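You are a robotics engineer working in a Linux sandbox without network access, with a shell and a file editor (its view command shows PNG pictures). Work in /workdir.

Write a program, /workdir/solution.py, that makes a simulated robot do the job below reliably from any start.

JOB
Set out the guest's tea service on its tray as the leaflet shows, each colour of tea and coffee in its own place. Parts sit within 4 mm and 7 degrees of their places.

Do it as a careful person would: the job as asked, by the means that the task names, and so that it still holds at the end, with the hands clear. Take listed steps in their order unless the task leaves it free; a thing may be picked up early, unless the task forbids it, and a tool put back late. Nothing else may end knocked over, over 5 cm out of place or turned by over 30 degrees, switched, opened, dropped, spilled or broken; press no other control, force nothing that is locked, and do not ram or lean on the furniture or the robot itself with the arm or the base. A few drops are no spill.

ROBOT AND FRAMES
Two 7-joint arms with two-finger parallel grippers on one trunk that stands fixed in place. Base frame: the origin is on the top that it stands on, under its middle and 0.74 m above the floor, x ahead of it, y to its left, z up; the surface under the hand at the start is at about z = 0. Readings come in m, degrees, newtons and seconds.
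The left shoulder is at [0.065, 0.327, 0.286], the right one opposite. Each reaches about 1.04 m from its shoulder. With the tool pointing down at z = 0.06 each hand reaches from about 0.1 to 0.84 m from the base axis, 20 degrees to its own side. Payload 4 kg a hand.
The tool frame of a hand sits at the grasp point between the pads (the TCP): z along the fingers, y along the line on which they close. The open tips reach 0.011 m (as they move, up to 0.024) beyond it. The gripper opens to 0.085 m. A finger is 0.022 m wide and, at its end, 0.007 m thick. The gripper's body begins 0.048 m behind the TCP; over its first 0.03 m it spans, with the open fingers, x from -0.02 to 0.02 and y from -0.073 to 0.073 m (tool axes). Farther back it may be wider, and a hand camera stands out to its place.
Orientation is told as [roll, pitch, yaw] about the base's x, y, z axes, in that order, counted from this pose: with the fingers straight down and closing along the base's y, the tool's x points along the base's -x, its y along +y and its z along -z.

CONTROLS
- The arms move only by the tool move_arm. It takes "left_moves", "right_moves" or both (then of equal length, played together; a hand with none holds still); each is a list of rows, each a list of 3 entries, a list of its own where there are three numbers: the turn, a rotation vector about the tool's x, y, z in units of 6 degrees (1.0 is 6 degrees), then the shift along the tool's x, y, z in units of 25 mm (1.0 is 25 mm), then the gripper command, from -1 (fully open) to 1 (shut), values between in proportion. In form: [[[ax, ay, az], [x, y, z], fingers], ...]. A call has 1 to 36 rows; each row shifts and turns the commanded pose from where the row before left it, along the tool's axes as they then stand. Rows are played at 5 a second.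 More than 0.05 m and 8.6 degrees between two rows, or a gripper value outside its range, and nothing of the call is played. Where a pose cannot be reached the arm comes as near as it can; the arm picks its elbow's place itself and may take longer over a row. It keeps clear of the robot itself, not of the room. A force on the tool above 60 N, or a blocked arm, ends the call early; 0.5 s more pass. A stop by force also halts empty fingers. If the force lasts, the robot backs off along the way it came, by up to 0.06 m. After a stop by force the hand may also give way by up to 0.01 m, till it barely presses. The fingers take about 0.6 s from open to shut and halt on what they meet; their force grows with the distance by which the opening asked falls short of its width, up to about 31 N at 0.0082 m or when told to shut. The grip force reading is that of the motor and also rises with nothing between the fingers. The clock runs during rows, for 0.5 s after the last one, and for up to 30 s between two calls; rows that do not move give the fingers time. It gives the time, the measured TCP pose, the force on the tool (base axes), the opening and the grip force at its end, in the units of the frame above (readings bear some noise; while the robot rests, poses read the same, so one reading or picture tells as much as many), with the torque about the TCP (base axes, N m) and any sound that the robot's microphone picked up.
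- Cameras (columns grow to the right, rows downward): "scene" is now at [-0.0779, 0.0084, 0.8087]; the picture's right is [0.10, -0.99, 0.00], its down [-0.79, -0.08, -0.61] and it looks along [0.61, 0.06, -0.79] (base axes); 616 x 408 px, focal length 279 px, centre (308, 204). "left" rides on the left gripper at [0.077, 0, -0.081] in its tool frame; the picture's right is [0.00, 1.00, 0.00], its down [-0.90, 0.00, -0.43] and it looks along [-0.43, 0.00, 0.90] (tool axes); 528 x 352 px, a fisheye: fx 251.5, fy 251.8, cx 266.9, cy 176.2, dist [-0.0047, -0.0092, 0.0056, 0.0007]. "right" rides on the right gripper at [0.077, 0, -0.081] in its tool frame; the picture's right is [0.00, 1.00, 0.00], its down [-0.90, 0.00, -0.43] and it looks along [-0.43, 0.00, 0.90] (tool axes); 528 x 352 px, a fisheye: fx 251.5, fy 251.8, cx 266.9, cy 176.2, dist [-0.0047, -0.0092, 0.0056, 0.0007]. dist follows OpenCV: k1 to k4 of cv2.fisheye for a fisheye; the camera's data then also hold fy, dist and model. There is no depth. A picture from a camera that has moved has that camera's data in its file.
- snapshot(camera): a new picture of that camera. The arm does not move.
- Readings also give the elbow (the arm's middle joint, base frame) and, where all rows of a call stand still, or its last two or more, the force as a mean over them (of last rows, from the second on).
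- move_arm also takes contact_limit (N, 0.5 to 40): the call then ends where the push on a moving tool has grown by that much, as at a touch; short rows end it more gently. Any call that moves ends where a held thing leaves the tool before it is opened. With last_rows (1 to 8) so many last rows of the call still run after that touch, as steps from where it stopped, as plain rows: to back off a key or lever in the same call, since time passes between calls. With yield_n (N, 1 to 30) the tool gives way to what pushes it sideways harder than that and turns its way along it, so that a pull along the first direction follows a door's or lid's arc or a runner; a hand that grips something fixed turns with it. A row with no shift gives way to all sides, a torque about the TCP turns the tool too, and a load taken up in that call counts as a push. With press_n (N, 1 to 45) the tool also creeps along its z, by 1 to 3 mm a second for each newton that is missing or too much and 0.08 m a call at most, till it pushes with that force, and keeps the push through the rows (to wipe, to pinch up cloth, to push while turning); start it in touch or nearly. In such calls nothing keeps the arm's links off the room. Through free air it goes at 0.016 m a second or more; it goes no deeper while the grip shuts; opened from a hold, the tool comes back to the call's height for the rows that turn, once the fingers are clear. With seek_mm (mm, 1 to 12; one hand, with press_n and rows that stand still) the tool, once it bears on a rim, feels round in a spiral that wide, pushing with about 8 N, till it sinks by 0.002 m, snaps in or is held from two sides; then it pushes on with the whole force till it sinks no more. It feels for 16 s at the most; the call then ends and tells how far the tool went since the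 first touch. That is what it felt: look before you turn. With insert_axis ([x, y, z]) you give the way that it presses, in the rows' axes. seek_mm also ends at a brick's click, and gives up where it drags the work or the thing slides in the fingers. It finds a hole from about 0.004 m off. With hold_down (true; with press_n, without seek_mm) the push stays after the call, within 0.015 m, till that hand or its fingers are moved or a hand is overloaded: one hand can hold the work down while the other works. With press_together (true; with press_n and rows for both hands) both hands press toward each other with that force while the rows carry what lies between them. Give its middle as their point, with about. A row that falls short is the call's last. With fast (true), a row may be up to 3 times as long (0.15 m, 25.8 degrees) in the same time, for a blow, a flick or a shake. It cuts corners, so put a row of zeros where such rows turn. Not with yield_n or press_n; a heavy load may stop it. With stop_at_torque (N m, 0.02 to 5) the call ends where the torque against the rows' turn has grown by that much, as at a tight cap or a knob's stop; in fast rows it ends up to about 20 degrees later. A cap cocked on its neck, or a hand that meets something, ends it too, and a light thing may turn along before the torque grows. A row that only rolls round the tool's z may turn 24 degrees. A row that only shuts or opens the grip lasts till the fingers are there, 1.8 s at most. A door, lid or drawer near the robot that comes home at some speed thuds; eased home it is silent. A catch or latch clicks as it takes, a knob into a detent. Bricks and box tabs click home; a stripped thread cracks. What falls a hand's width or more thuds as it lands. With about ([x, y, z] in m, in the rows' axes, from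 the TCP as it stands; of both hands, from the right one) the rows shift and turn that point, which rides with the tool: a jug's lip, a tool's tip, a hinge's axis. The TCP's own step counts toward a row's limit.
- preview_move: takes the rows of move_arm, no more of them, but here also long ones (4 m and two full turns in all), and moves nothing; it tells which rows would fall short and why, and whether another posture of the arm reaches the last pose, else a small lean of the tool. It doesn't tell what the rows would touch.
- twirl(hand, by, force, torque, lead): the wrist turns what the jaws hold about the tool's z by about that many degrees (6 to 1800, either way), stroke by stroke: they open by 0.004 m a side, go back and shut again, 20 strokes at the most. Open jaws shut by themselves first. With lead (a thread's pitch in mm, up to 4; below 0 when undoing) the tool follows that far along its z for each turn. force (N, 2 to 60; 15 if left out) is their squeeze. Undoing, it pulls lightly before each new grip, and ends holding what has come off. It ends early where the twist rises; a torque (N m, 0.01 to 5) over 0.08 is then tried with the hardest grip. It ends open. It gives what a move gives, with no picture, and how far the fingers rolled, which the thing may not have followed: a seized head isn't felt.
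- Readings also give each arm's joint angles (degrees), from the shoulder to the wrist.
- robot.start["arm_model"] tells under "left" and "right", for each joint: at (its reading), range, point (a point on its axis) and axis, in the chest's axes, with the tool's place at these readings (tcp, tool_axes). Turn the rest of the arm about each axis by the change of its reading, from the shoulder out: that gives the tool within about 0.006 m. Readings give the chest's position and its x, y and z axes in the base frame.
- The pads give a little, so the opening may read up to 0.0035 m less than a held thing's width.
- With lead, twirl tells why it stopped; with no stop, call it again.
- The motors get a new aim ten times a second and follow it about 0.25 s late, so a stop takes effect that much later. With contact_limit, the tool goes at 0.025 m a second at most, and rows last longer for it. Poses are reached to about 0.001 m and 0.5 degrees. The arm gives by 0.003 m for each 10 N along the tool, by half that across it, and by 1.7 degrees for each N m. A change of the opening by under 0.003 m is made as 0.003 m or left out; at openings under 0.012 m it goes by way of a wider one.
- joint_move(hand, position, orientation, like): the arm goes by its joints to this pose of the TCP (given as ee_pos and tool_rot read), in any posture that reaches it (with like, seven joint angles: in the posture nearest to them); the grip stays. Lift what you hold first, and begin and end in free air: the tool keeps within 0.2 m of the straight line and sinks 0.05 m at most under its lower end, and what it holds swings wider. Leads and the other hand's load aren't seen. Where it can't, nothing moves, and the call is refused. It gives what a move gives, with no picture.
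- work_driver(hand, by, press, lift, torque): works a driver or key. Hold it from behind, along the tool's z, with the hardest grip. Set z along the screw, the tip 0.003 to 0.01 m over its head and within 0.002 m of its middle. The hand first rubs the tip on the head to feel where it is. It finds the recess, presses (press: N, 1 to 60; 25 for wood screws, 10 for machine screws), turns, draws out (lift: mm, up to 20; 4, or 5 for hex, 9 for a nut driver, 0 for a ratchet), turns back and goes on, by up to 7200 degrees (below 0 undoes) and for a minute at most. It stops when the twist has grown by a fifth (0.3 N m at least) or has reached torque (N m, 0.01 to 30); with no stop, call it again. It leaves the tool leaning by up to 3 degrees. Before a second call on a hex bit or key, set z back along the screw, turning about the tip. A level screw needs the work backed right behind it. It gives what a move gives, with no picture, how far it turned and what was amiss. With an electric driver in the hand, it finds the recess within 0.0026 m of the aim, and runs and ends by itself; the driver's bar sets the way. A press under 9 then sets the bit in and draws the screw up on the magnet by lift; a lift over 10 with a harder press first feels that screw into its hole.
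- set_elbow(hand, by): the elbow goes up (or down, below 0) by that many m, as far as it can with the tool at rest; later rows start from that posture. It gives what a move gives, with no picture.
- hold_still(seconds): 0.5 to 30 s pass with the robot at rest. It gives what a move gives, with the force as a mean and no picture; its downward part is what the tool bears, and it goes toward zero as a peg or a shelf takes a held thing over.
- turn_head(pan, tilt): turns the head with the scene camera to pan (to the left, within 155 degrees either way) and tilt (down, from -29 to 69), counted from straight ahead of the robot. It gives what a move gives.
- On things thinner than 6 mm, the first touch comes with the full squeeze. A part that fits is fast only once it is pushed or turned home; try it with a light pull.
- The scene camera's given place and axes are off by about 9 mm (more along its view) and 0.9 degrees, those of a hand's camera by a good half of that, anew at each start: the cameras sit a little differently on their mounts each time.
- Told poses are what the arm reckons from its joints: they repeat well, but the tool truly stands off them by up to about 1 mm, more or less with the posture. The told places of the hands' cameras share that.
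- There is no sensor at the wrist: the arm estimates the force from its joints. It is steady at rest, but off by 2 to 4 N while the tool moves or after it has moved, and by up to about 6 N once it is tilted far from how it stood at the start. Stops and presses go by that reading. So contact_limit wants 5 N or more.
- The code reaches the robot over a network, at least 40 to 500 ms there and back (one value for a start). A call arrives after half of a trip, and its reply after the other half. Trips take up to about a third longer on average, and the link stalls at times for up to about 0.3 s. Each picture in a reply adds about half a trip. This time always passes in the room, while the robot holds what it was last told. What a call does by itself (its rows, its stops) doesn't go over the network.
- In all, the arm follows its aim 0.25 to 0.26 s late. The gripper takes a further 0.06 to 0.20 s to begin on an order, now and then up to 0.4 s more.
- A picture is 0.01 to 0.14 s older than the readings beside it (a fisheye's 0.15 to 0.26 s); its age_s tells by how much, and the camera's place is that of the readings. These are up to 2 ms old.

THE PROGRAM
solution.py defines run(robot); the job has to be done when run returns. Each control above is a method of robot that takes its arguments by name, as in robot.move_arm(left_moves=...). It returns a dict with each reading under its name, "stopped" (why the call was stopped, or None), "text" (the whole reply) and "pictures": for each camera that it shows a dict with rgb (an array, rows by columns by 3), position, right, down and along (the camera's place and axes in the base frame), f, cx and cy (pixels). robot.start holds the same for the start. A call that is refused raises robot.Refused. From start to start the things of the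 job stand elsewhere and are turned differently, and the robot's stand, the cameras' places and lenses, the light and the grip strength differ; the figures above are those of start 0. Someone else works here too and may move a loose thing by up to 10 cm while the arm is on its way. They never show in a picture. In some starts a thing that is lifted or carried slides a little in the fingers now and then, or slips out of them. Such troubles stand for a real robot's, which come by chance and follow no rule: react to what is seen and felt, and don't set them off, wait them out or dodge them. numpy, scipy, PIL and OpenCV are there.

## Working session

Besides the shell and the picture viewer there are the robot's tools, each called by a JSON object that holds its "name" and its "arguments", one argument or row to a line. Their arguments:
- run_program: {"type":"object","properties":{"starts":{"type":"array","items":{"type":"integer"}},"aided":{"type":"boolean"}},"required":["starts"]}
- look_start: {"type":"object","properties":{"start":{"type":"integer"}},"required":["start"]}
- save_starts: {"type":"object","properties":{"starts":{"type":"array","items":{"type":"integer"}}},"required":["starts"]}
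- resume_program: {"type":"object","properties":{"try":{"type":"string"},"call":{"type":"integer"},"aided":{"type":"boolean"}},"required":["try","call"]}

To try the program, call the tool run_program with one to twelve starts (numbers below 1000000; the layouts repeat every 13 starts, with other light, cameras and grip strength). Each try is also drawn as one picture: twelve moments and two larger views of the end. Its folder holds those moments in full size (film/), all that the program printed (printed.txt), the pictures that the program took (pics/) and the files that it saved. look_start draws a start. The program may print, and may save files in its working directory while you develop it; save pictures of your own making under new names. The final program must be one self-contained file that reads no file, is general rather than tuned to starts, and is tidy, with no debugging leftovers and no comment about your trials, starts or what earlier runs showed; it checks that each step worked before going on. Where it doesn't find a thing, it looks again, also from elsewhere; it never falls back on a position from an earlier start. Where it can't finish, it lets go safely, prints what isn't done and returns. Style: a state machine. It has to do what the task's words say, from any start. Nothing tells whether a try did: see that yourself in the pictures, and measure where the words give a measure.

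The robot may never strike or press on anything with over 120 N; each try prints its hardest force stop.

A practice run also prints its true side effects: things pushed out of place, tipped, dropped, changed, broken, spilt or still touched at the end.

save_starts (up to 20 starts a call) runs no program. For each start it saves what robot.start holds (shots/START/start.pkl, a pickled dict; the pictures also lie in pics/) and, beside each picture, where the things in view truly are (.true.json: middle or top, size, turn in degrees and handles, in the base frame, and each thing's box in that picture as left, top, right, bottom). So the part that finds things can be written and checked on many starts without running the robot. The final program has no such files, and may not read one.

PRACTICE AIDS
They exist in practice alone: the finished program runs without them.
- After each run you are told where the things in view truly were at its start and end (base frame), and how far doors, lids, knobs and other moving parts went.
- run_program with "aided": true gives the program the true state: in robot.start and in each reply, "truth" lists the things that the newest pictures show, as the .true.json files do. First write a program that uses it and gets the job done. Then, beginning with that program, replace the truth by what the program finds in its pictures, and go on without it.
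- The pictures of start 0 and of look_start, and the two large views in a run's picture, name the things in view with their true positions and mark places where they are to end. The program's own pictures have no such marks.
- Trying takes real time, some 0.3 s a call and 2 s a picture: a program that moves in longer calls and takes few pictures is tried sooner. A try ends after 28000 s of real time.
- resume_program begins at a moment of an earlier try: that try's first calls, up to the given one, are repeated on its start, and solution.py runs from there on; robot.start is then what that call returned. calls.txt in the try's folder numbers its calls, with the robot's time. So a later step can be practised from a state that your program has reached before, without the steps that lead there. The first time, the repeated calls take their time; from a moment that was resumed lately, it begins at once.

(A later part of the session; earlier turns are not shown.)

View /workdir/v/a.png

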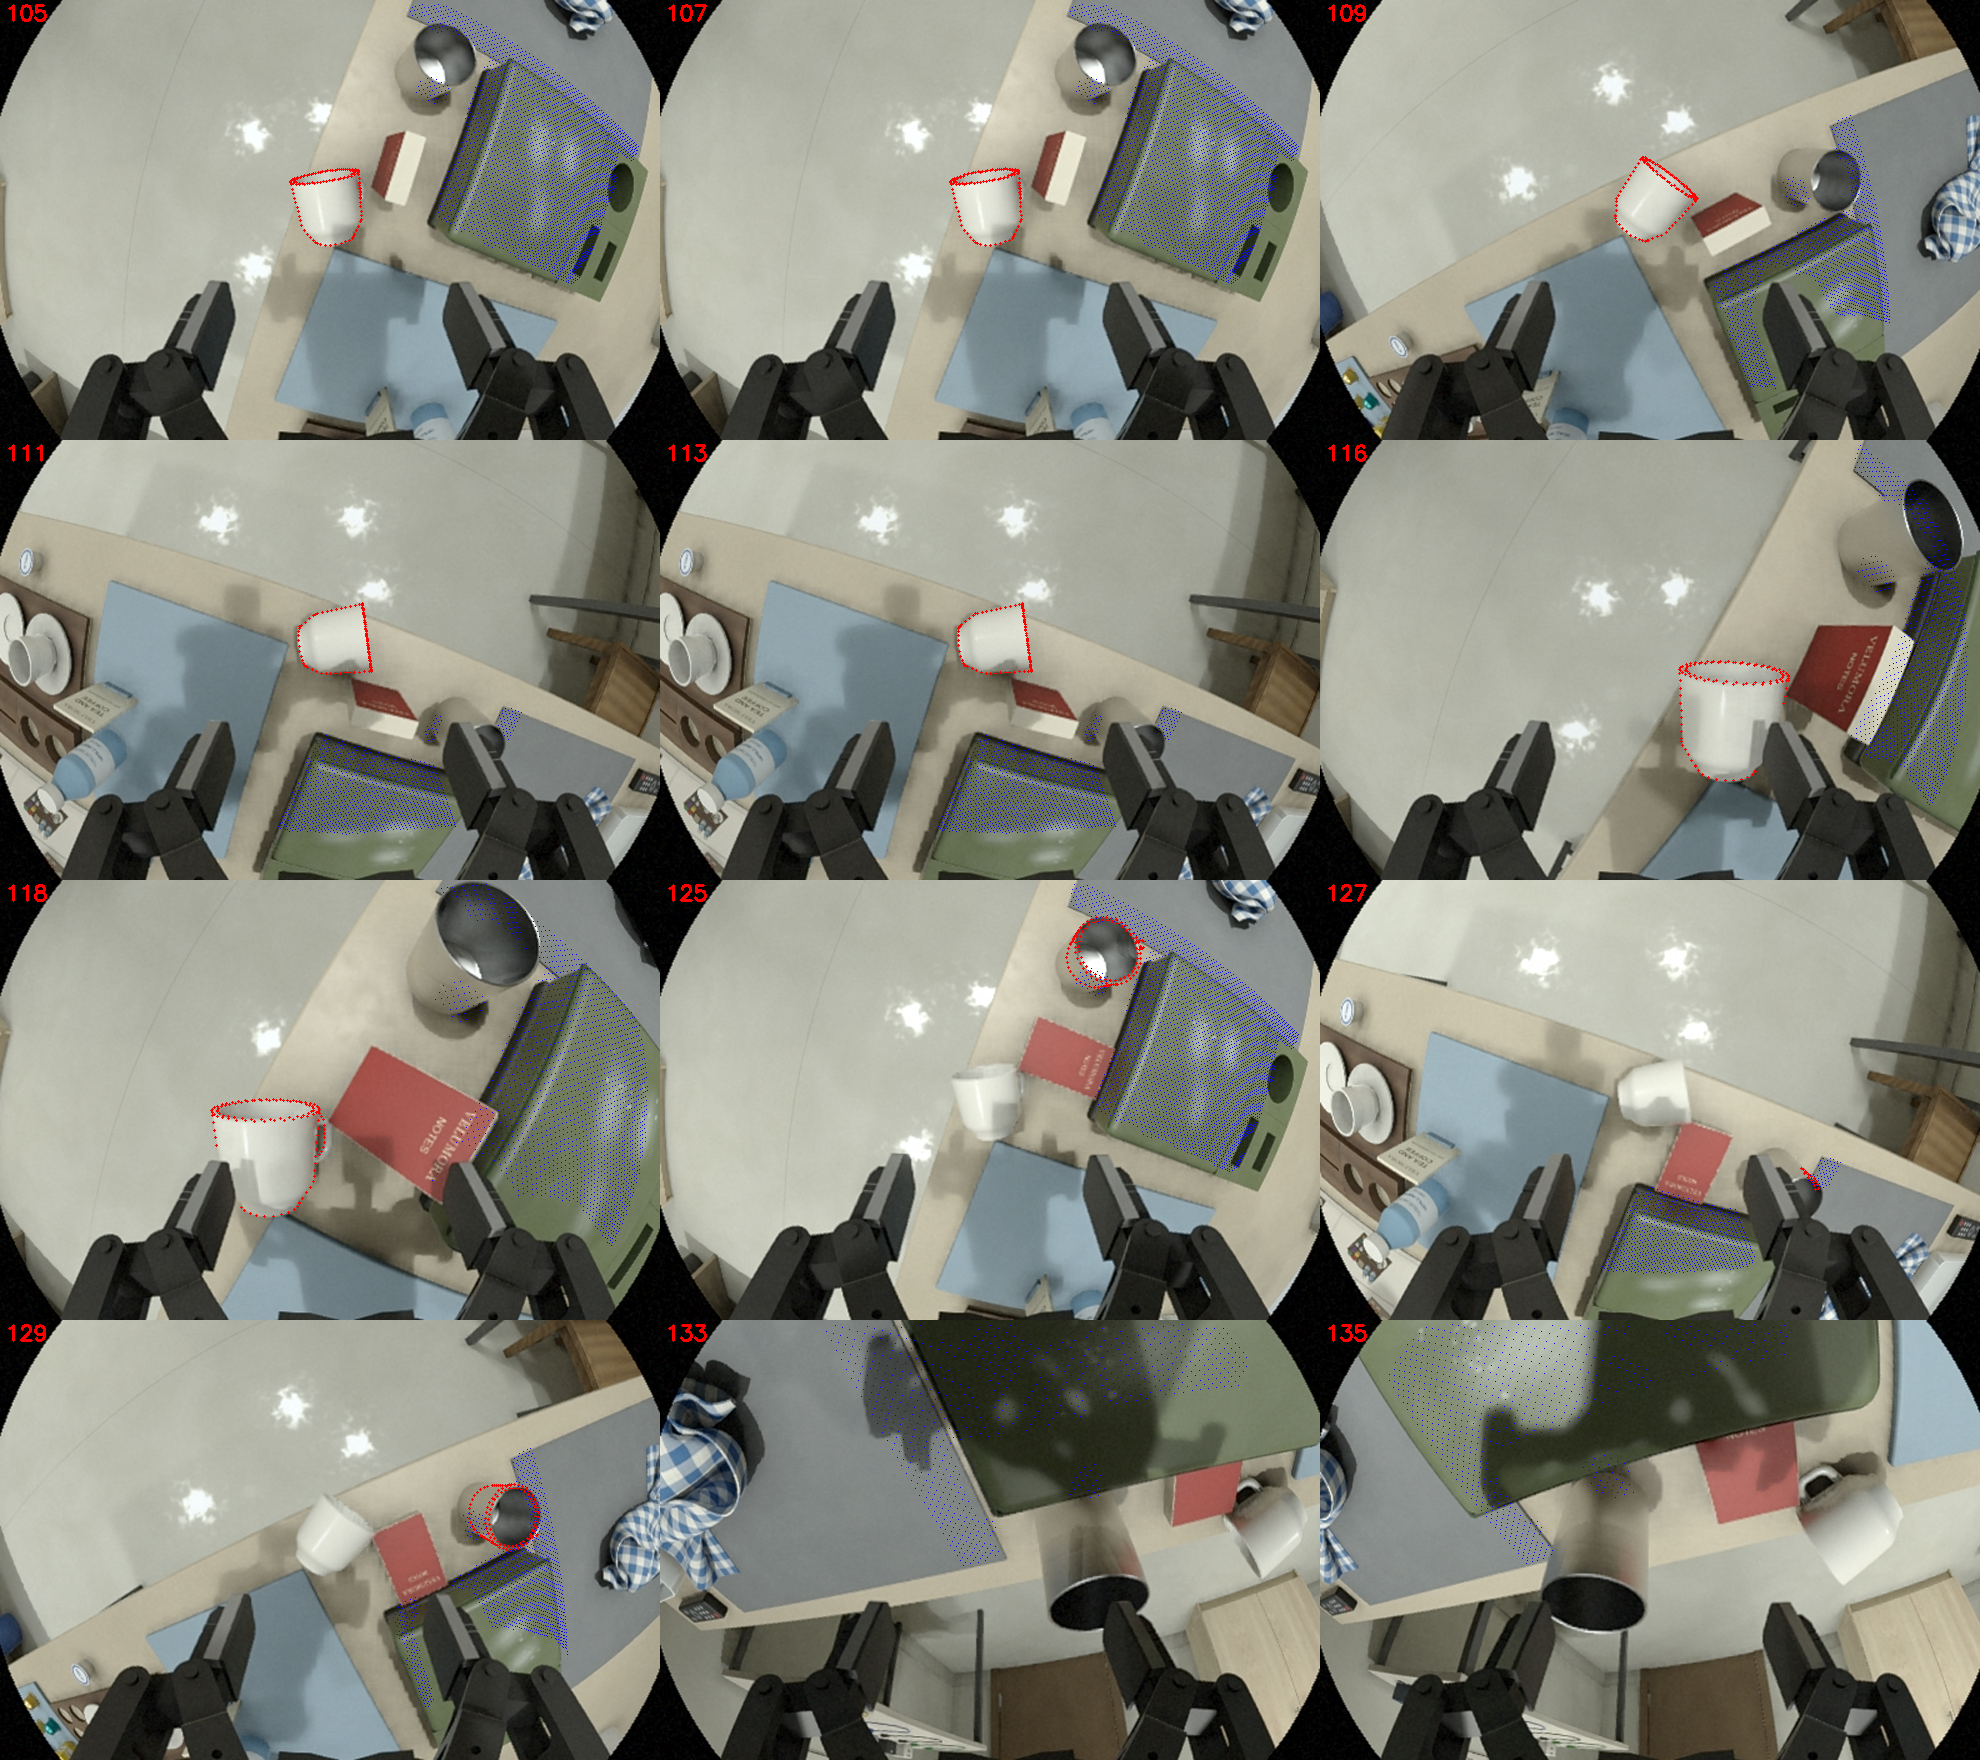

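```bash
cd /workdir && ls && wc -l src/*.py
```

```text
build.sh
calls.py
dev.py
dev.sh
devlib.py
devser.py
devwrap.py
e1.py
e2.py
e3.py
fitlib.py
geo.py
kin.py
logs.py
lst.py
mont.py
pics
runs
seats.py
shapefit.py
shots
solution.py
src
src_v1
src_v2
start0
t.py
t10.py
t11.py
t12.py
t13.py
t14.py
t15.py
t16.py
t17.py
t18.py
t19.py
t2.py
t20.py
t21.py
t22.py
t23.py
t24.py
t25.py
t26.py
t3.py
t4.py
t5.py
t6.py
t7.py
t8.py
t9.py
traycal.pkl
traycal.py
traycal2.py
v
  109 src/a_base.py
  236 src/b_shapes.py
  245 src/c_arm.py
  243 src/d_vision.py
  131 src/e_parts.py
  318 src/f_finding.py
  227 src/g_planning.py
  509 src/h_job.py
 2018 total
```

```bash
cd /workdir && cat src/a_base.py src/b_shapes.py src/c_arm.py
```

```text
"""Sets out the guest's tea service on its tray, step by step as the leaflet shows."""

import itertools
from collections import Counter
from dataclasses import dataclass, replace
from enum import Enum, auto
from functools import lru_cache

import cv2
import numpy as np
from scipy import ndimage
from scipy.spatial import cKDTree
from scipy.spatial.transform import Rotation

MM = 0.001
EX, EY, EZ = np.eye(3)
DOWN = np.diag([-1.0, 1.0, -1.0])


class Trouble(Exception):
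    """A step did not go as planned."""


# --------------------------------------------------------------------------- geometry

def turn(vector):
    """The rotation matrix of a rotation vector."""
    return cv2.Rodrigues(np.asarray(vector, float))[0]


def turn_of(matrix):
    """The rotation vector of a rotation matrix."""
    return Rotation.from_matrix(matrix).as_rotvec()


def about(axis, degrees):
    return turn(np.asarray(axis, float) * np.radians(degrees))


def unit(v):
    return v / np.maximum(np.linalg.norm(v, axis=-1, keepdims=True), 1e-12)


def wrap(degrees, period=360.0):
    return (degrees + period / 2) % period - period / 2


def heading(v):
    return float(np.degrees(np.arctan2(v[1], v[0])))


def angle_between(a, b):
    return float(np.degrees(np.arccos(np.clip(unit(a) @ unit(b), -1, 1))))


class Pose:
    """A rigid placement: origin p and axes R."""

    def __init__(self, p=(0, 0, 0), R=None):
        self.p = np.array(p, float)
        self.R = np.eye(3) if R is None else np.array(R, float)

    def __matmul__(self, other):
        return Pose(self.p + self.R @ other.p, self.R @ other.R)

    def __call__(self, points):
        return np.asarray(points) @ self.R.T + self.p

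    @property
    def inverse(self):
        return Pose(-self.R.T @ self.p, self.R.T)

    @property
    def yaw(self):
        return heading(self.R[:, 0])

    @property
    def tilt(self):
        return angle_between(self.R[:, 2], EZ)

    def shifted(self, by):
        return Pose(self.p + by, self.R)

    def apart(self, other, points):
        """How far the points move, at the most, from this pose to the other."""
        return float(np.linalg.norm(self(points) - other(points), axis=1).max())

    def at_height(self, z):
        return Pose([self.p[0], self.p[1], z], self.R)

    def turned(self, vector, pivot):
        R = turn(vector)
        return Pose(pivot + R @ (self.p - pivot), R @ self.R)


def level(x, y, z, yaw=0.0):
    return Pose([x, y, z], about(EZ, yaw))


def pointing(yaw, pitch=0.0):
    """Tool axes: fingers down, turned by yaw; a positive pitch swings the tips toward the camera's side."""
    return about(EZ, yaw) @ about(EY, pitch) @ DOWN


def lean_and_twist(R):
    """Splits tool axes into a lean from the vertical (a rotation vector) and the yaw before it."""
    lean = unit(np.cross(-EZ, R[:, 2])) * np.radians(angle_between(-EZ, R[:, 2]))
    return lean, heading((turn(-lean) @ R @ DOWN)[:, 0])


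# --------------------------------------------------------------------------- shapes (given in mm)

def strokes(corners, spacing):
    """Points and tangents along the lines between pairs of corners."""
    points, tangents = [], []
    for a, b in corners:
        a, b = np.array(a, float) * MM, np.array(b, float) * MM
        count = max(1, int(np.linalg.norm(b - a) / spacing + 0.37))
        points.append(a + (b - a) * ((np.arange(count) + 0.5) / count)[:, None])
        tangents.append(np.tile(unit(b - a), (count, 1)))
    return np.vstack(points), np.vstack(tangents)


def circle(radius, z, spacing, centre=(0, 0)):
    """Points and tangents around a level circle."""
    count = max(8, int(2 * np.pi * radius * MM / spacing))
    angles = np.arange(count) * 2 * np.pi / count
    out = np.c_[np.cos(angles), np.sin(angles), np.zeros(count)]
    return (out * radius + [*centre, z]) * MM, np.cross(EZ, out)


class Block:
    """A box between two corners."""

    def __init__(self, low, high):
        self.middle = (np.array(low) + high) / 2 * MM
        self.half = (np.array(high) - low) / 2 * MM
        corners = list(itertools.product(*zip(low, high)))
        self.lines = strokes([(corners[i], corners[i | bit]) for i in range(8) for bit in (1, 2, 4) if not i & bit],
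                             5 * MM)
        self.skin = self.lines[0]

    def distance(self, points):
        d = np.abs(points - self.middle) - self.half
        return np.linalg.norm(np.maximum(d, 0), axis=-1) + np.minimum(d.max(axis=-1), 0)

    def edges(self, eye):
        return self.lines


class Lathe:
    """A solid of revolution: a profile of (radius, height) from axis to axis.

    Its rings show as edges; its walls, and the bend between two of them, show only in outline."""

    def __init__(self, profile, rings, walls, bend=None):
        profile = np.array(profile, float)
        self.start, self.step = profile[:-1] * MM, np.diff(profile, axis=0) * MM
        rings = [circle(*(profile[r] if isinstance(r, int) else r), 4.5 * MM) for r in rings]
        self.rings = [np.vstack(part) for part in zip(*rings)]
        self.skin = np.vstack([circle(r, z, 6 * MM)[0] for r, z in profile if r])
        self.walls = strokes([(profile[i], profile[i + 1]) for i in walls], 4 * MM) if walls else None
        self.bend = bend and (*circle(*profile[bend], 4.5 * MM), self.step[bend - 1:bend + 1])

    def distance(self, points):
        r, z = np.hypot(points[..., 0], points[..., 1])[..., None], points[..., 2:]
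        a, b = r - self.start[:, 0], z - self.start[:, 1]
        dr, dz = self.step.T
        s = np.clip((a * dr + b * dz) / (dr * dr + dz * dz), 0, 1)
        size = np.sqrt(((a - s * dr) ** 2 + (b - s * dz) ** 2).min(axis=-1))
        crossings = ((b >= 0) != (b >= dz)) & ((b * dr - a * dz) * dz > 0)
        return np.where(crossings.sum(axis=-1) % 2, -size, size)

    def edges(self, eye):
        if self.walls is None:
            return self.rings
        (r, z), (dr, dz) = self.walls[0].T, self.walls[1].T
        cosine = (r + dr / dz * (eye[2] - z)) / max(np.hypot(eye[0], eye[1]), 1e-6)
        points, tangents = [self.rings[0]], [self.rings[1]]
        for side in (-1, 1):
            angle = np.arctan2(eye[1], eye[0]) + side * np.arccos(np.clip(cosine, -1, 1))
            c, s, real = np.cos(angle), np.sin(angle), np.abs(cosine) < 0.95
            points.append(np.c_[r * c, r * s, z][real])
            tangents.append(np.c_[dr * c, dr * s, dz][real])
        if self.bend:
            ring, along, slopes = self.bend
            below, above = (((eye - ring) * (dz * np.cross(along, EZ) - dr * EZ)).sum(axis=1) for dr, dz in slopes)
            points.append(ring[below * above < 0])
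            tangents.append(along[below * above < 0])
        return np.vstack(points), np.vstack(tangents)


class Tube:
    """A bent rod."""

    def __init__(self, path, radius):
        self.points, self.tangents = strokes(zip(path[:-1], path[1:]), 2.5 * MM)
        self.radius = radius * MM
        self.skin = np.vstack([self.edges(eye)[0] for eye in (EX, EY)])

    def distance(self, points):
        return np.linalg.norm(points[..., None, :] - self.points, axis=-1).min(axis=-1) - self.radius

    def edges(self, eye):
        side = unit(np.cross(self.tangents, eye - self.points)) * self.radius
        return np.vstack([self.points + side, self.points - side]), np.vstack([self.tangents] * 2)


class Slabs:
    """A convex outline in (y, z), counterclockwise, drawn out between two values of x and mirrored across y = 0."""

    def __init__(self, span, outline, spacing):
        self.span, outline = np.array(span) * MM, np.array(outline, float)
        self.normals = unit(np.roll(outline, -1, axis=0) - outline)[:, ::-1] * [1, -1]
        self.offsets = (self.normals * outline).sum(axis=1) * MM
        self.corners = np.array([[(x, side * y, z) for x in span for y, z in outline] for side in (-1, 1)]) * MM
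        n = len(outline)
        pairs = [(i, i + n) for i in range(n)] + [(k + i, k + (i + 1) % n) for k in (0, n) for i in range(n)]
        lines = [(half[i] / MM, half[j] / MM) for half in self.corners for i, j in pairs]
        self.skin = np.vstack([strokes(lines, spacing * MM)[0], *self.corners])

    def distance(self, points):
        flat = (np.c_[np.abs(points[:, 1]), points[:, 2]] @ self.normals.T - self.offsets).max(axis=1)
        along = np.maximum(self.span[0] - points[:, 0], points[:, 0] - self.span[1])
        return np.where((flat > 0) & (along > 0), np.hypot(flat, along), np.maximum(flat, along))


class Solid:
    """A union of pieces in one frame."""

    two_toned = False

    def __init__(self, *pieces):
        self.pieces = pieces
        self.skin = np.vstack([piece.skin for piece in pieces])
        self.middle = (self.skin.min(axis=0) + self.skin.max(axis=0)) / 2
        self.reach = np.linalg.norm(self.skin - self.middle, axis=1).max()
        spread = self.skin[np.linspace(0, len(self.skin) - 1, 40).astype(int)] - self.middle
        self.core = self.middle + spread * np.resize([0.25, 0.5, 0.75], 40)[:, None]

    def distance(self, points):
        return np.min([piece.distance(points) for piece in self.pieces], axis=0)

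    def edges(self, eye):
        return [np.vstack(part) for part in zip(*(piece.edges(eye) for piece in self.pieces))]

    def hides(self, points, eye, slack=0.5 * MM):
        """Which of the points lie behind the solid, seen from eye."""
        ray = unit(eye - points)
        along = ((self.middle - points) * ray).sum(axis=1)
        miss = np.linalg.norm(points + along[:, None] * ray - self.middle, axis=1)
        hidden = np.zeros(len(points), bool)
        live = np.flatnonzero(miss < self.reach)
        depth = np.maximum(along - self.reach, 1.2 * MM)
        for _ in range(14):
            if not live.size:
                break
            gap = self.distance(points[live] + depth[live, None] * ray[live])
            hidden[live] = gap < -slack
            depth[live] += np.maximum(gap + 1.2 * MM, 0.3 * depth[live].clip(max=8 * MM))
            live = live[(gap >= -slack) & (depth[live] < along[live] + self.reach)]
        return hidden

    def outline(self, eye):
        """Points and tangents of the edges that can be seen from eye."""
        points, tangents = self.edges(eye)
        seen = ~self.hides(points, eye)
        return points[seen], tangents[seen]


# The tray's frame: origin under its middle, x toward the guest (the saucers' side), y toward the tea box's side.
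FLOOR, FRONT_DECK, REAR_DECK, BOX_TOP = 9.0, 15.0, 27.0, 34.0
BOX = (-71.0, 108.0)
CARD_SLOT = (-80.0, 10.0)
SAUCER_POCKETS = [(66.0, -108.0), (66.0, 2.0)]
BOTTLE_POCKETS = [(-75.0, -128.0), (-75.0, -62.0)]
CAPSULE_ROWS = {"milk pot": 4.0, "teal capsule": 52.0, "gold capsule": 100.0}
CAPSULE_COLUMNS = (86.0, 139.0)


class Tray(Solid):
    """The tray. Its outline runs so that, seen from above, the darker side of each edge is on the right."""

    two_toned = True

    def __init__(self):
        x, y = BOX
        walls = [Block((x + a, y + b, 0), (x + c, y + d, BOX_TOP)) for a, b, c, d in
                 [(-52, -52, -45, 52), (45, -52, 52, 52), (-52, -52, 52, -45), (-52, 45, 52, 52)]]
        super().__init__(Block((-130, -170, 0), (130, 170, FLOOR)), Block((-19, -170, 0), (130, 170, FRONT_DECK)),
                         Block((-130, -170, 0), (-19, 51, REAR_DECK)), *walls)
        self.walls = Solid(*walls)
        pockets = [(centre, 29.0, FRONT_DECK) for centre in SAUCER_POCKETS]
        pockets += [(centre, 25.9, REAR_DECK) for centre in BOTTLE_POCKETS]
        pockets += [((row, column), 16.2 if name == "milk pot" else 19.2, FRONT_DECK)
                    for name, row in CAPSULE_ROWS.items() for column in CAPSULE_COLUMNS]
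        self.rims = [np.vstack(part) for part in zip(*(circle(r, z, 5 * MM, centre) for centre, r, z in pockets))]
        u, v = CARD_SLOT
        self.slot = strokes([((u + 2.6 * s, v + 28 * s, REAR_DECK), (u + 2.6 * s, v - 28 * s, REAR_DECK)) for s in (-1, 1)]
                            + [((u - s, v + 31 * s, REAR_DECK), (u + s, v + 31 * s, REAR_DECK)) for s in (-1, 1)], 4 * MM)
        self.borders = strokes([((130, 165, FRONT_DECK), (130, -165, FRONT_DECK)),
                                ((125, -170, FRONT_DECK), (-12, -170, FRONT_DECK)),
                                ((-25, -170, REAR_DECK), (-125, -170, REAR_DECK)),
                                ((-130, -165, REAR_DECK), (-130, 45, REAR_DECK)),
                                ((-12, 170, FRONT_DECK), (125, 170, FRONT_DECK))], 10 * MM)
        corners = [np.array([x + a, y + b, BOX_TOP]) for a, b in ((45, 45), (45, -45), (-45, -45), (-45, 45))]
        self.lips = strokes([(a + (b - a) * s, a + (b - a) * (s + 0.36))
                             for a, b in zip(corners, corners[1:] + corners[:1]) for s in (0.08, 0.56)], 4 * MM)

    def outline(self, eye):
        def facing(edge):
            return (unit(eye - edge[0]) * np.cross(edge[1], EZ)).sum(axis=1)

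        floors = (np.c_[self.rims[0][:, :2], np.full(len(self.rims[0]), FLOOR * MM)], self.rims[1])
        chosen = [(self.rims, facing(self.rims) > 0.05), (floors, facing(self.rims) < -0.15),
                  (self.slot, slice(None)), (self.borders, facing(self.borders) > 0.03),
                  (self.lips, facing(self.lips) > 0.12)]
        points, tangents = (np.vstack([edge[k][keep] for edge, keep in chosen]) for k in (0, 1))
        seen = points[:, 2] > (BOX_TOP - 1) * MM
        seen[~seen] = ~self.walls.hides(points[~seen], eye, slack=0.0)
        return points[seen], tangents[seen]


TRAY = Tray()

LOWER_DIVIDER = Solid(Block((-48.5, -1.5, 0), (48.5, 1.5, 32)))
UPPER_DIVIDER = Solid(Block((-48.5, -1.5, 0), (48.5, 1.5, 40)))
CARD = Solid(Block((-30, -2, 0), (30, 2, 85)))
CARTON = Solid(Block((-19, -19, 0), (19, 19, 50)))
CAPSULE = Solid(Lathe([(0, 0), (18.1, 0), (18.1, 1), (14.9, 1), (13.4, 22.8), (5.8, 28.5), (0, 28.5)],
                      rings=[2, 4, 5], walls=[3, 4]))
MILK_POT = Solid(Lathe([(0, 0), (13.6, 0), (16.3, 25), (18.4, 25), (18.4, 26), (0, 26)],
                       rings=[1, 4, (16.3, 26), (13.8, 26)], walls=[1]))
BOTTLE = Solid(Lathe([(0, 0), (25.2, 0), (25.2, 85), (12.1, 113), (12.1, 119), (14.5, 119), (14.5, 132), (0, 132)],
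                     rings=[1, 5, 6, (25.2, 32.5), (25.2, 73)], walls=[1, 2, 5]))
SAUCER = Solid(Lathe([(0, 0), (28, 0), (28, 8.3), (52.2, 17), (52.2, 20), (19.9, 12), (19.9, 9), (0, 9)],
                     rings=[4, 5], walls=[]))
CUP_BODY = Solid(Lathe([(0, 0), (17.6, 0), (26.3, 15), (29.2, 56), (26.1, 56), (23.3, 16), (15, 4), (0, 4)],
                       rings=[1, 3, 4], walls=[1, 2], bend=2))
HANDLE = Solid(Tube([(27, 0, 47), (37, 0, 47), (42, 0, 41), (42, 0, 27), (37, 0, 21), (25, 0, 21)], 3))
CUP = Solid(*CUP_BODY.pieces, *HANDLE.pieces)
HOLDER = Solid(Block((-22, -7, 0), (22, 7, 10)))
LEAFLET = Solid(Block((-297, -216, -1), (0, 216, 0)))
LEAFLET_STAND = Solid(Block((-305, -224, -15), (5, 224, 5)))
MAT = 9 * MM

# --------------------------------------------------------------------------- the arms

FULL_OPEN = 0.0852
STILL = [0.0, 0.0, 0.0]
TOUCH = 6.0
WRIST = 0.31
CAMERA = np.array([0.077, 0.0, -0.081])
GAZE = np.array([-0.43, 0.0, 0.903])

# Edges of the fully open pads in the tool's frame; the hand camera has the darker side of each on its right.
PAD_LINES = np.array([((7.8, 46.1, 6.5), (10.7, 44.1, -25.7)), ((10.6, 49.4, -24.4), (8.6, 51.0, -1.6)),
                      ((11.0, 44.8, -28.6), (11.0, 48.2, -28.3)), ((-10.3, 42.2, -18.3), (-7.7, 41.2, 4.4))])
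PAD_EDGES = strokes([*PAD_LINES, *PAD_LINES[:, ::-1] * [1, -1, 1]], 1.5 * MM)


def tip_reach(opening):
    """How far the finger tips reach beyond the TCP at an opening, both in mm."""
    return float(np.interp(opening, [12, 25, 40, 60, 85.2], [24.5, 24.0, 22.4, 18.8, 11.1]))


@lru_cache(maxsize=None)
def hand(opening, closing_to=None):
    """The hand in the tool's frame at an opening (mm); with closing_to, the tips reach as far as they then will."""
    tip, half = tip_reach(closing_to or opening), opening / 2
    elbow = 64 + 0.22 * half
    return Solid(
        Slabs((-11, 11), [(half, tip), (half, tip - 6), (half + 7, tip - 6), (half + 7, tip)], 4),
        Slabs((-11, 11), [(half, tip - 6), (half, tip - 38), (half + 13.5, tip - 38), (half + 13.5, tip - 6)], 5),
        Slabs((-19, 19), [(half, tip - 38), (5, -88), (elbow, -88), (elbow, tip - 92), (half + 27, tip - 45),
                          (half + 13.5, tip - 38)], 9),
        Slabs((-20, 20), [(0, -47), (0, -80), (42, -80), (22, -47)], 12),
        Slabs((-57, 45), [(0, -77), (0, -300), (45, -300), (45, -77)], 20),
        Slabs((45, 102), [(0, -74), (0, -135), (25, -135), (25, -74)], 14))


class Chain:
    """The kinematics of one arm."""

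    def __init__(self, model, chest):
        self.zero = np.radians(model["at"])
        self.limits = np.array(model["range"], float)
        self.points = np.array(model["point"]) + chest
        self.axes = unit(np.array(model["axis"], float))
        axes = Rotation.from_matrix(np.array(model["tool_axes"]).T).as_matrix()
        self.tool = Pose(np.array(model["tcp"]) + chest, axes)
        self.shoulder = np.array([*self.points[0][:2], self.points[1][2]])
        self.sense = float(np.sign(self.axes[0][2]))

    def forward(self, q):
        """The tool's pose, and the points and axes of the joints, at joint angles q (radians)."""
        R, t, points, axes = np.eye(3), np.zeros(3), [], []
        for point, axis, angle in zip(self.points, self.axes, q - self.zero):
            points.append(R @ point + t)
            axes.append(R @ axis)
            step = turn(axis * angle)
            t = t + R @ (point - step @ point)
            R = R @ step
        return Pose(t, R) @ self.tool, np.array(points), np.array(axes)

    def posture(self, pose, margin=4.0):
        """Joint angles (degrees) with the elbow up that put the tool at pose, or None."""
        wrist = pose.p - WRIST * pose.R[:, 2] - self.shoulder
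        if not 0.29 < np.linalg.norm(wrist) < 0.728:
            return None
        q = np.radians([0.0, 35.0, 0.0, 75.0, 0.0, 70.0, 0.0])
        q[0] = self.sense * np.radians(wrap(heading(wrist) - heading(self.forward(q)[0].p - self.shoulder)))
        tool, _, axes = self.forward(q)
        q[6] = np.radians(wrap(heading(pose.R[:, 1]) - heading(tool.R[:, 1]))) * np.sign(axes[6][2])
        free = [0, 1, 3, 4, 5, 6]
        for _ in range(30):
            tool, points, axes = self.forward(q)
            error = np.r_[pose.p - tool.p, 0.3 * cv2.Rodrigues(pose.R @ tool.R.T)[0].ravel()]
            if np.linalg.norm(error) < 0.5 * MM:
                q = wrap(np.degrees(q))
                room = np.minimum(q - self.limits[:, 0], self.limits[:, 1] - q)
                return q if room.min() > margin and room[6] > 3 * margin and q[3] > 14 else None
            J = np.r_[np.cross(axes, tool.p - points).T, 0.3 * axes.T][:, free]
            step = np.linalg.solve(J.T @ J + 1e-5 * np.eye(6), J.T @ error)
            q[free] += step * min(1.0, 0.5 / np.abs(step).max())
        return None


class Rig:
    """The robot and its latest readings."""

    def __init__(self, robot):
        self.robot = robot
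        self.readings = dict(robot.start)

    def call(self, control, **arguments):
        try:
            reply = getattr(self.robot, control)(**arguments)
        except self.robot.Refused as refusal:
            raise Trouble(f"{control} was refused: {refusal}") from None
        self.readings.update(reply)
        return reply


class Arm:
    """One arm with its gripper and its hand camera.

    aimed and asked are the pose and the opening last commanded; mount is the camera's pose in the tool's frame."""

    def __init__(self, rig, side):
        self.rig, self.side = rig, side
        self.chain = Chain(rig.readings["arm_model"][side], np.array(rig.readings["chest position"]))
        self.aimed, self.asked = self.pose, FULL_OPEN
        self.mount, self.cast, self.calibrated = None, np.zeros(2), False
        self.home = Pose([0.36, np.copysign(0.55, self.chain.shoulder[1]), 0.38],
                         pointing(180 + np.copysign(35, self.chain.shoulder[1])))

    def reading(self, name):
        return self.rig.readings[f"{self.side}_{name}"]

    @property
    def pose(self):
        return Pose(self.reading("ee_pos"),
                    Rotation.from_euler("xyz", self.reading("tool_rot"), degrees=True).as_matrix() @ DOWN)

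    @property
    def joints(self):
        return np.array(self.reading("joint angles"))

    @property
    def opening(self):
        return self.reading("opening")

    @property
    def grip(self):
        return float(np.clip(1 - 2 * self.asked / FULL_OPEN, -1, 1))

    @property
    def holding(self):
        return self.opening - self.asked > 1 * MM

    def play(self, poses, rest=0, **options):
        """Runs the tool through poses, one to a row, then rests; tells why it was stopped, if it was."""
        poses = list(poses)
        while True:
            batch, poses = poses[:33], poses[33:]
            rows, last = [], self.aimed
            for pose in batch:
                step = last.inverse @ pose
                rows.append([(np.degrees(turn_of(step.R)) / 6).tolist(), (step.p / 0.025).tolist(), self.grip])
                last = pose
            if not poses:
                rows += [[STILL, STILL, self.grip]] * rest
            reply = self.rig.call("move_arm", **{f"{self.side}_moves": rows}, **options)
            distance, angle = self.off(last)
            stopped = reply["stopped"] or ("out of reach" if distance > 6 * MM or angle > 2.5 else None)
            self.aimed = self.pose if stopped else last
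            if stopped or not poses:
                return stopped

    def line(self, start, end, joints, pace):
        """Poses along a straight line, turning the way round that keeps the wrist off its stop."""
        (lean0, twist0), (lean1, twist1) = lean_and_twist(start.R), lean_and_twist(end.R)
        spin = wrap(twist1 - twist0)
        if abs(spin) > 3 or np.linalg.norm(end.p - start.p) > 0.05:
            goal = self.chain.posture(end, margin=0)
            if goal is not None:
                swing = heading(end.p - self.chain.shoulder) - heading(start.p - self.chain.shoulder)
                spin += 360 * round((wrap(swing) + self.chain.sense * (goal[6] - joints[6]) - spin) / 360)
                joints = goal
        count = max(np.linalg.norm(end.p - start.p) / pace,
                    (abs(spin) + np.degrees(np.linalg.norm(lean1 - lean0))) / 8)
        steps = np.ones(1) if count <= 1 else np.r_[0.5, np.ones(int(np.ceil(count - 1))), 0.5]
        return [Pose(start.p + s * (end.p - start.p), turn(lean0 + s * (lean1 - lean0)) @ pointing(twist0 + s * spin))
                for s in np.cumsum(steps) / steps.sum()], joints

    def off(self, goal):
        """How far the tool stands from goal, in metres and degrees."""
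        pose = self.pose
        return np.linalg.norm(pose.p - goal.p), np.degrees(np.linalg.norm(turn_of(pose.R.T @ goal.R)))

    def go(self, *goals, pace=0.03, rest=1):
        """Moves through free air on straight lines, and checks that the tool has arrived."""
        poses, last, joints = [], self.aimed, self.joints
        for goal in goals:
            part, joints = self.line(last, goal, joints, pace)
            poses += part
            last = goal
        stopped = self.play(poses, rest)
        if not stopped and self.off(last)[0] > 2.5 * MM:
            self.aimed = self.pose
            stopped = self.play([last], rest)
        if stopped:
            raise Trouble(f"the {self.side} hand fell short: {stopped}")

    def feel(self, point, pace, force=TOUCH):
        """Shifts the tool toward the point until it touches something; tells how far short of the point it is."""
        start = self.aimed
        way, length = unit(point - start.p), np.linalg.norm(point - start.p)
        steps = np.linspace(0, length, min(int(length / pace) + 2, 34))[1:]
        if self.play([start.shifted(way * step) for step in steps], rest=1, contact_limit=force):
            self.aimed = start.shifted(way * (way @ (self.pose.p - start.p)))
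        return float(way @ (point - self.pose.p))

    def raised(self, pose, height):
        """The pose lifted to at least that height, and drawn in as far as the reach then asks."""
        pose = pose.at_height(max(pose.p[2], height))
        wrist = pose.p - WRIST * pose.R[:, 2] - self.chain.shoulder
        beyond = np.hypot(*wrist[:2]) - np.sqrt(max(0.722 ** 2 - wrist[2] ** 2, 0.01))
        return pose.shifted(-unit(wrist * [1, 1, 0]) * max(beyond, 0))

    def sweep(self, goal):
        """The tool's poses on a swing to goal."""
        posture = self.chain.posture(goal, margin=0)
        if posture is None:
            return []
        return [self.chain.forward(q)[0] for q in np.radians(np.linspace(self.joints, posture, 24))]

    def swing(self, goal):
        """Goes to goal by the joints, which also brings the elbow back up."""
        posture = self.chain.posture(goal, margin=0)
        if posture is None:
            raise Trouble(f"the {self.side} hand does not reach that far")
        angles = Rotation.from_matrix(goal.R @ DOWN).as_euler("xyz", degrees=True)
        self.rig.call("joint_move", hand=self.side, position=goal.p.tolist(), orientation=angles.tolist(),
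                      like=posture.tolist())
        self.aimed = goal
        if self.off(goal)[0] > 3 * MM:
            self.aimed = self.pose
            raise Trouble(f"the {self.side} arm was stopped on its swing")

    def open_to(self, width, rest=2):
        self.asked = float(np.clip(width, 0, FULL_OPEN))
        return self.play([], rest)

    def close_on(self, width, squeeze):
        """Closes the jaws by squeeze beyond the width that they meet; tells whether that is about the given one."""
        met = width
        for _ in range(3):
            self.open_to(met - squeeze, rest=3)
            if self.opening - self.asked > 0.6 * min(squeeze, 4 * MM):
                break
            met = self.opening - 1 * MM
        return self.holding and abs(self.opening - width) < 1.5 * MM + 0.15 * width

    def look(self):
        picture = self.rig.call("snapshot", camera=self.side)["pictures"][self.side]
        self.mount = self.mount or self.pose.inverse @ told_camera(picture)
        return View(picture, self)
```

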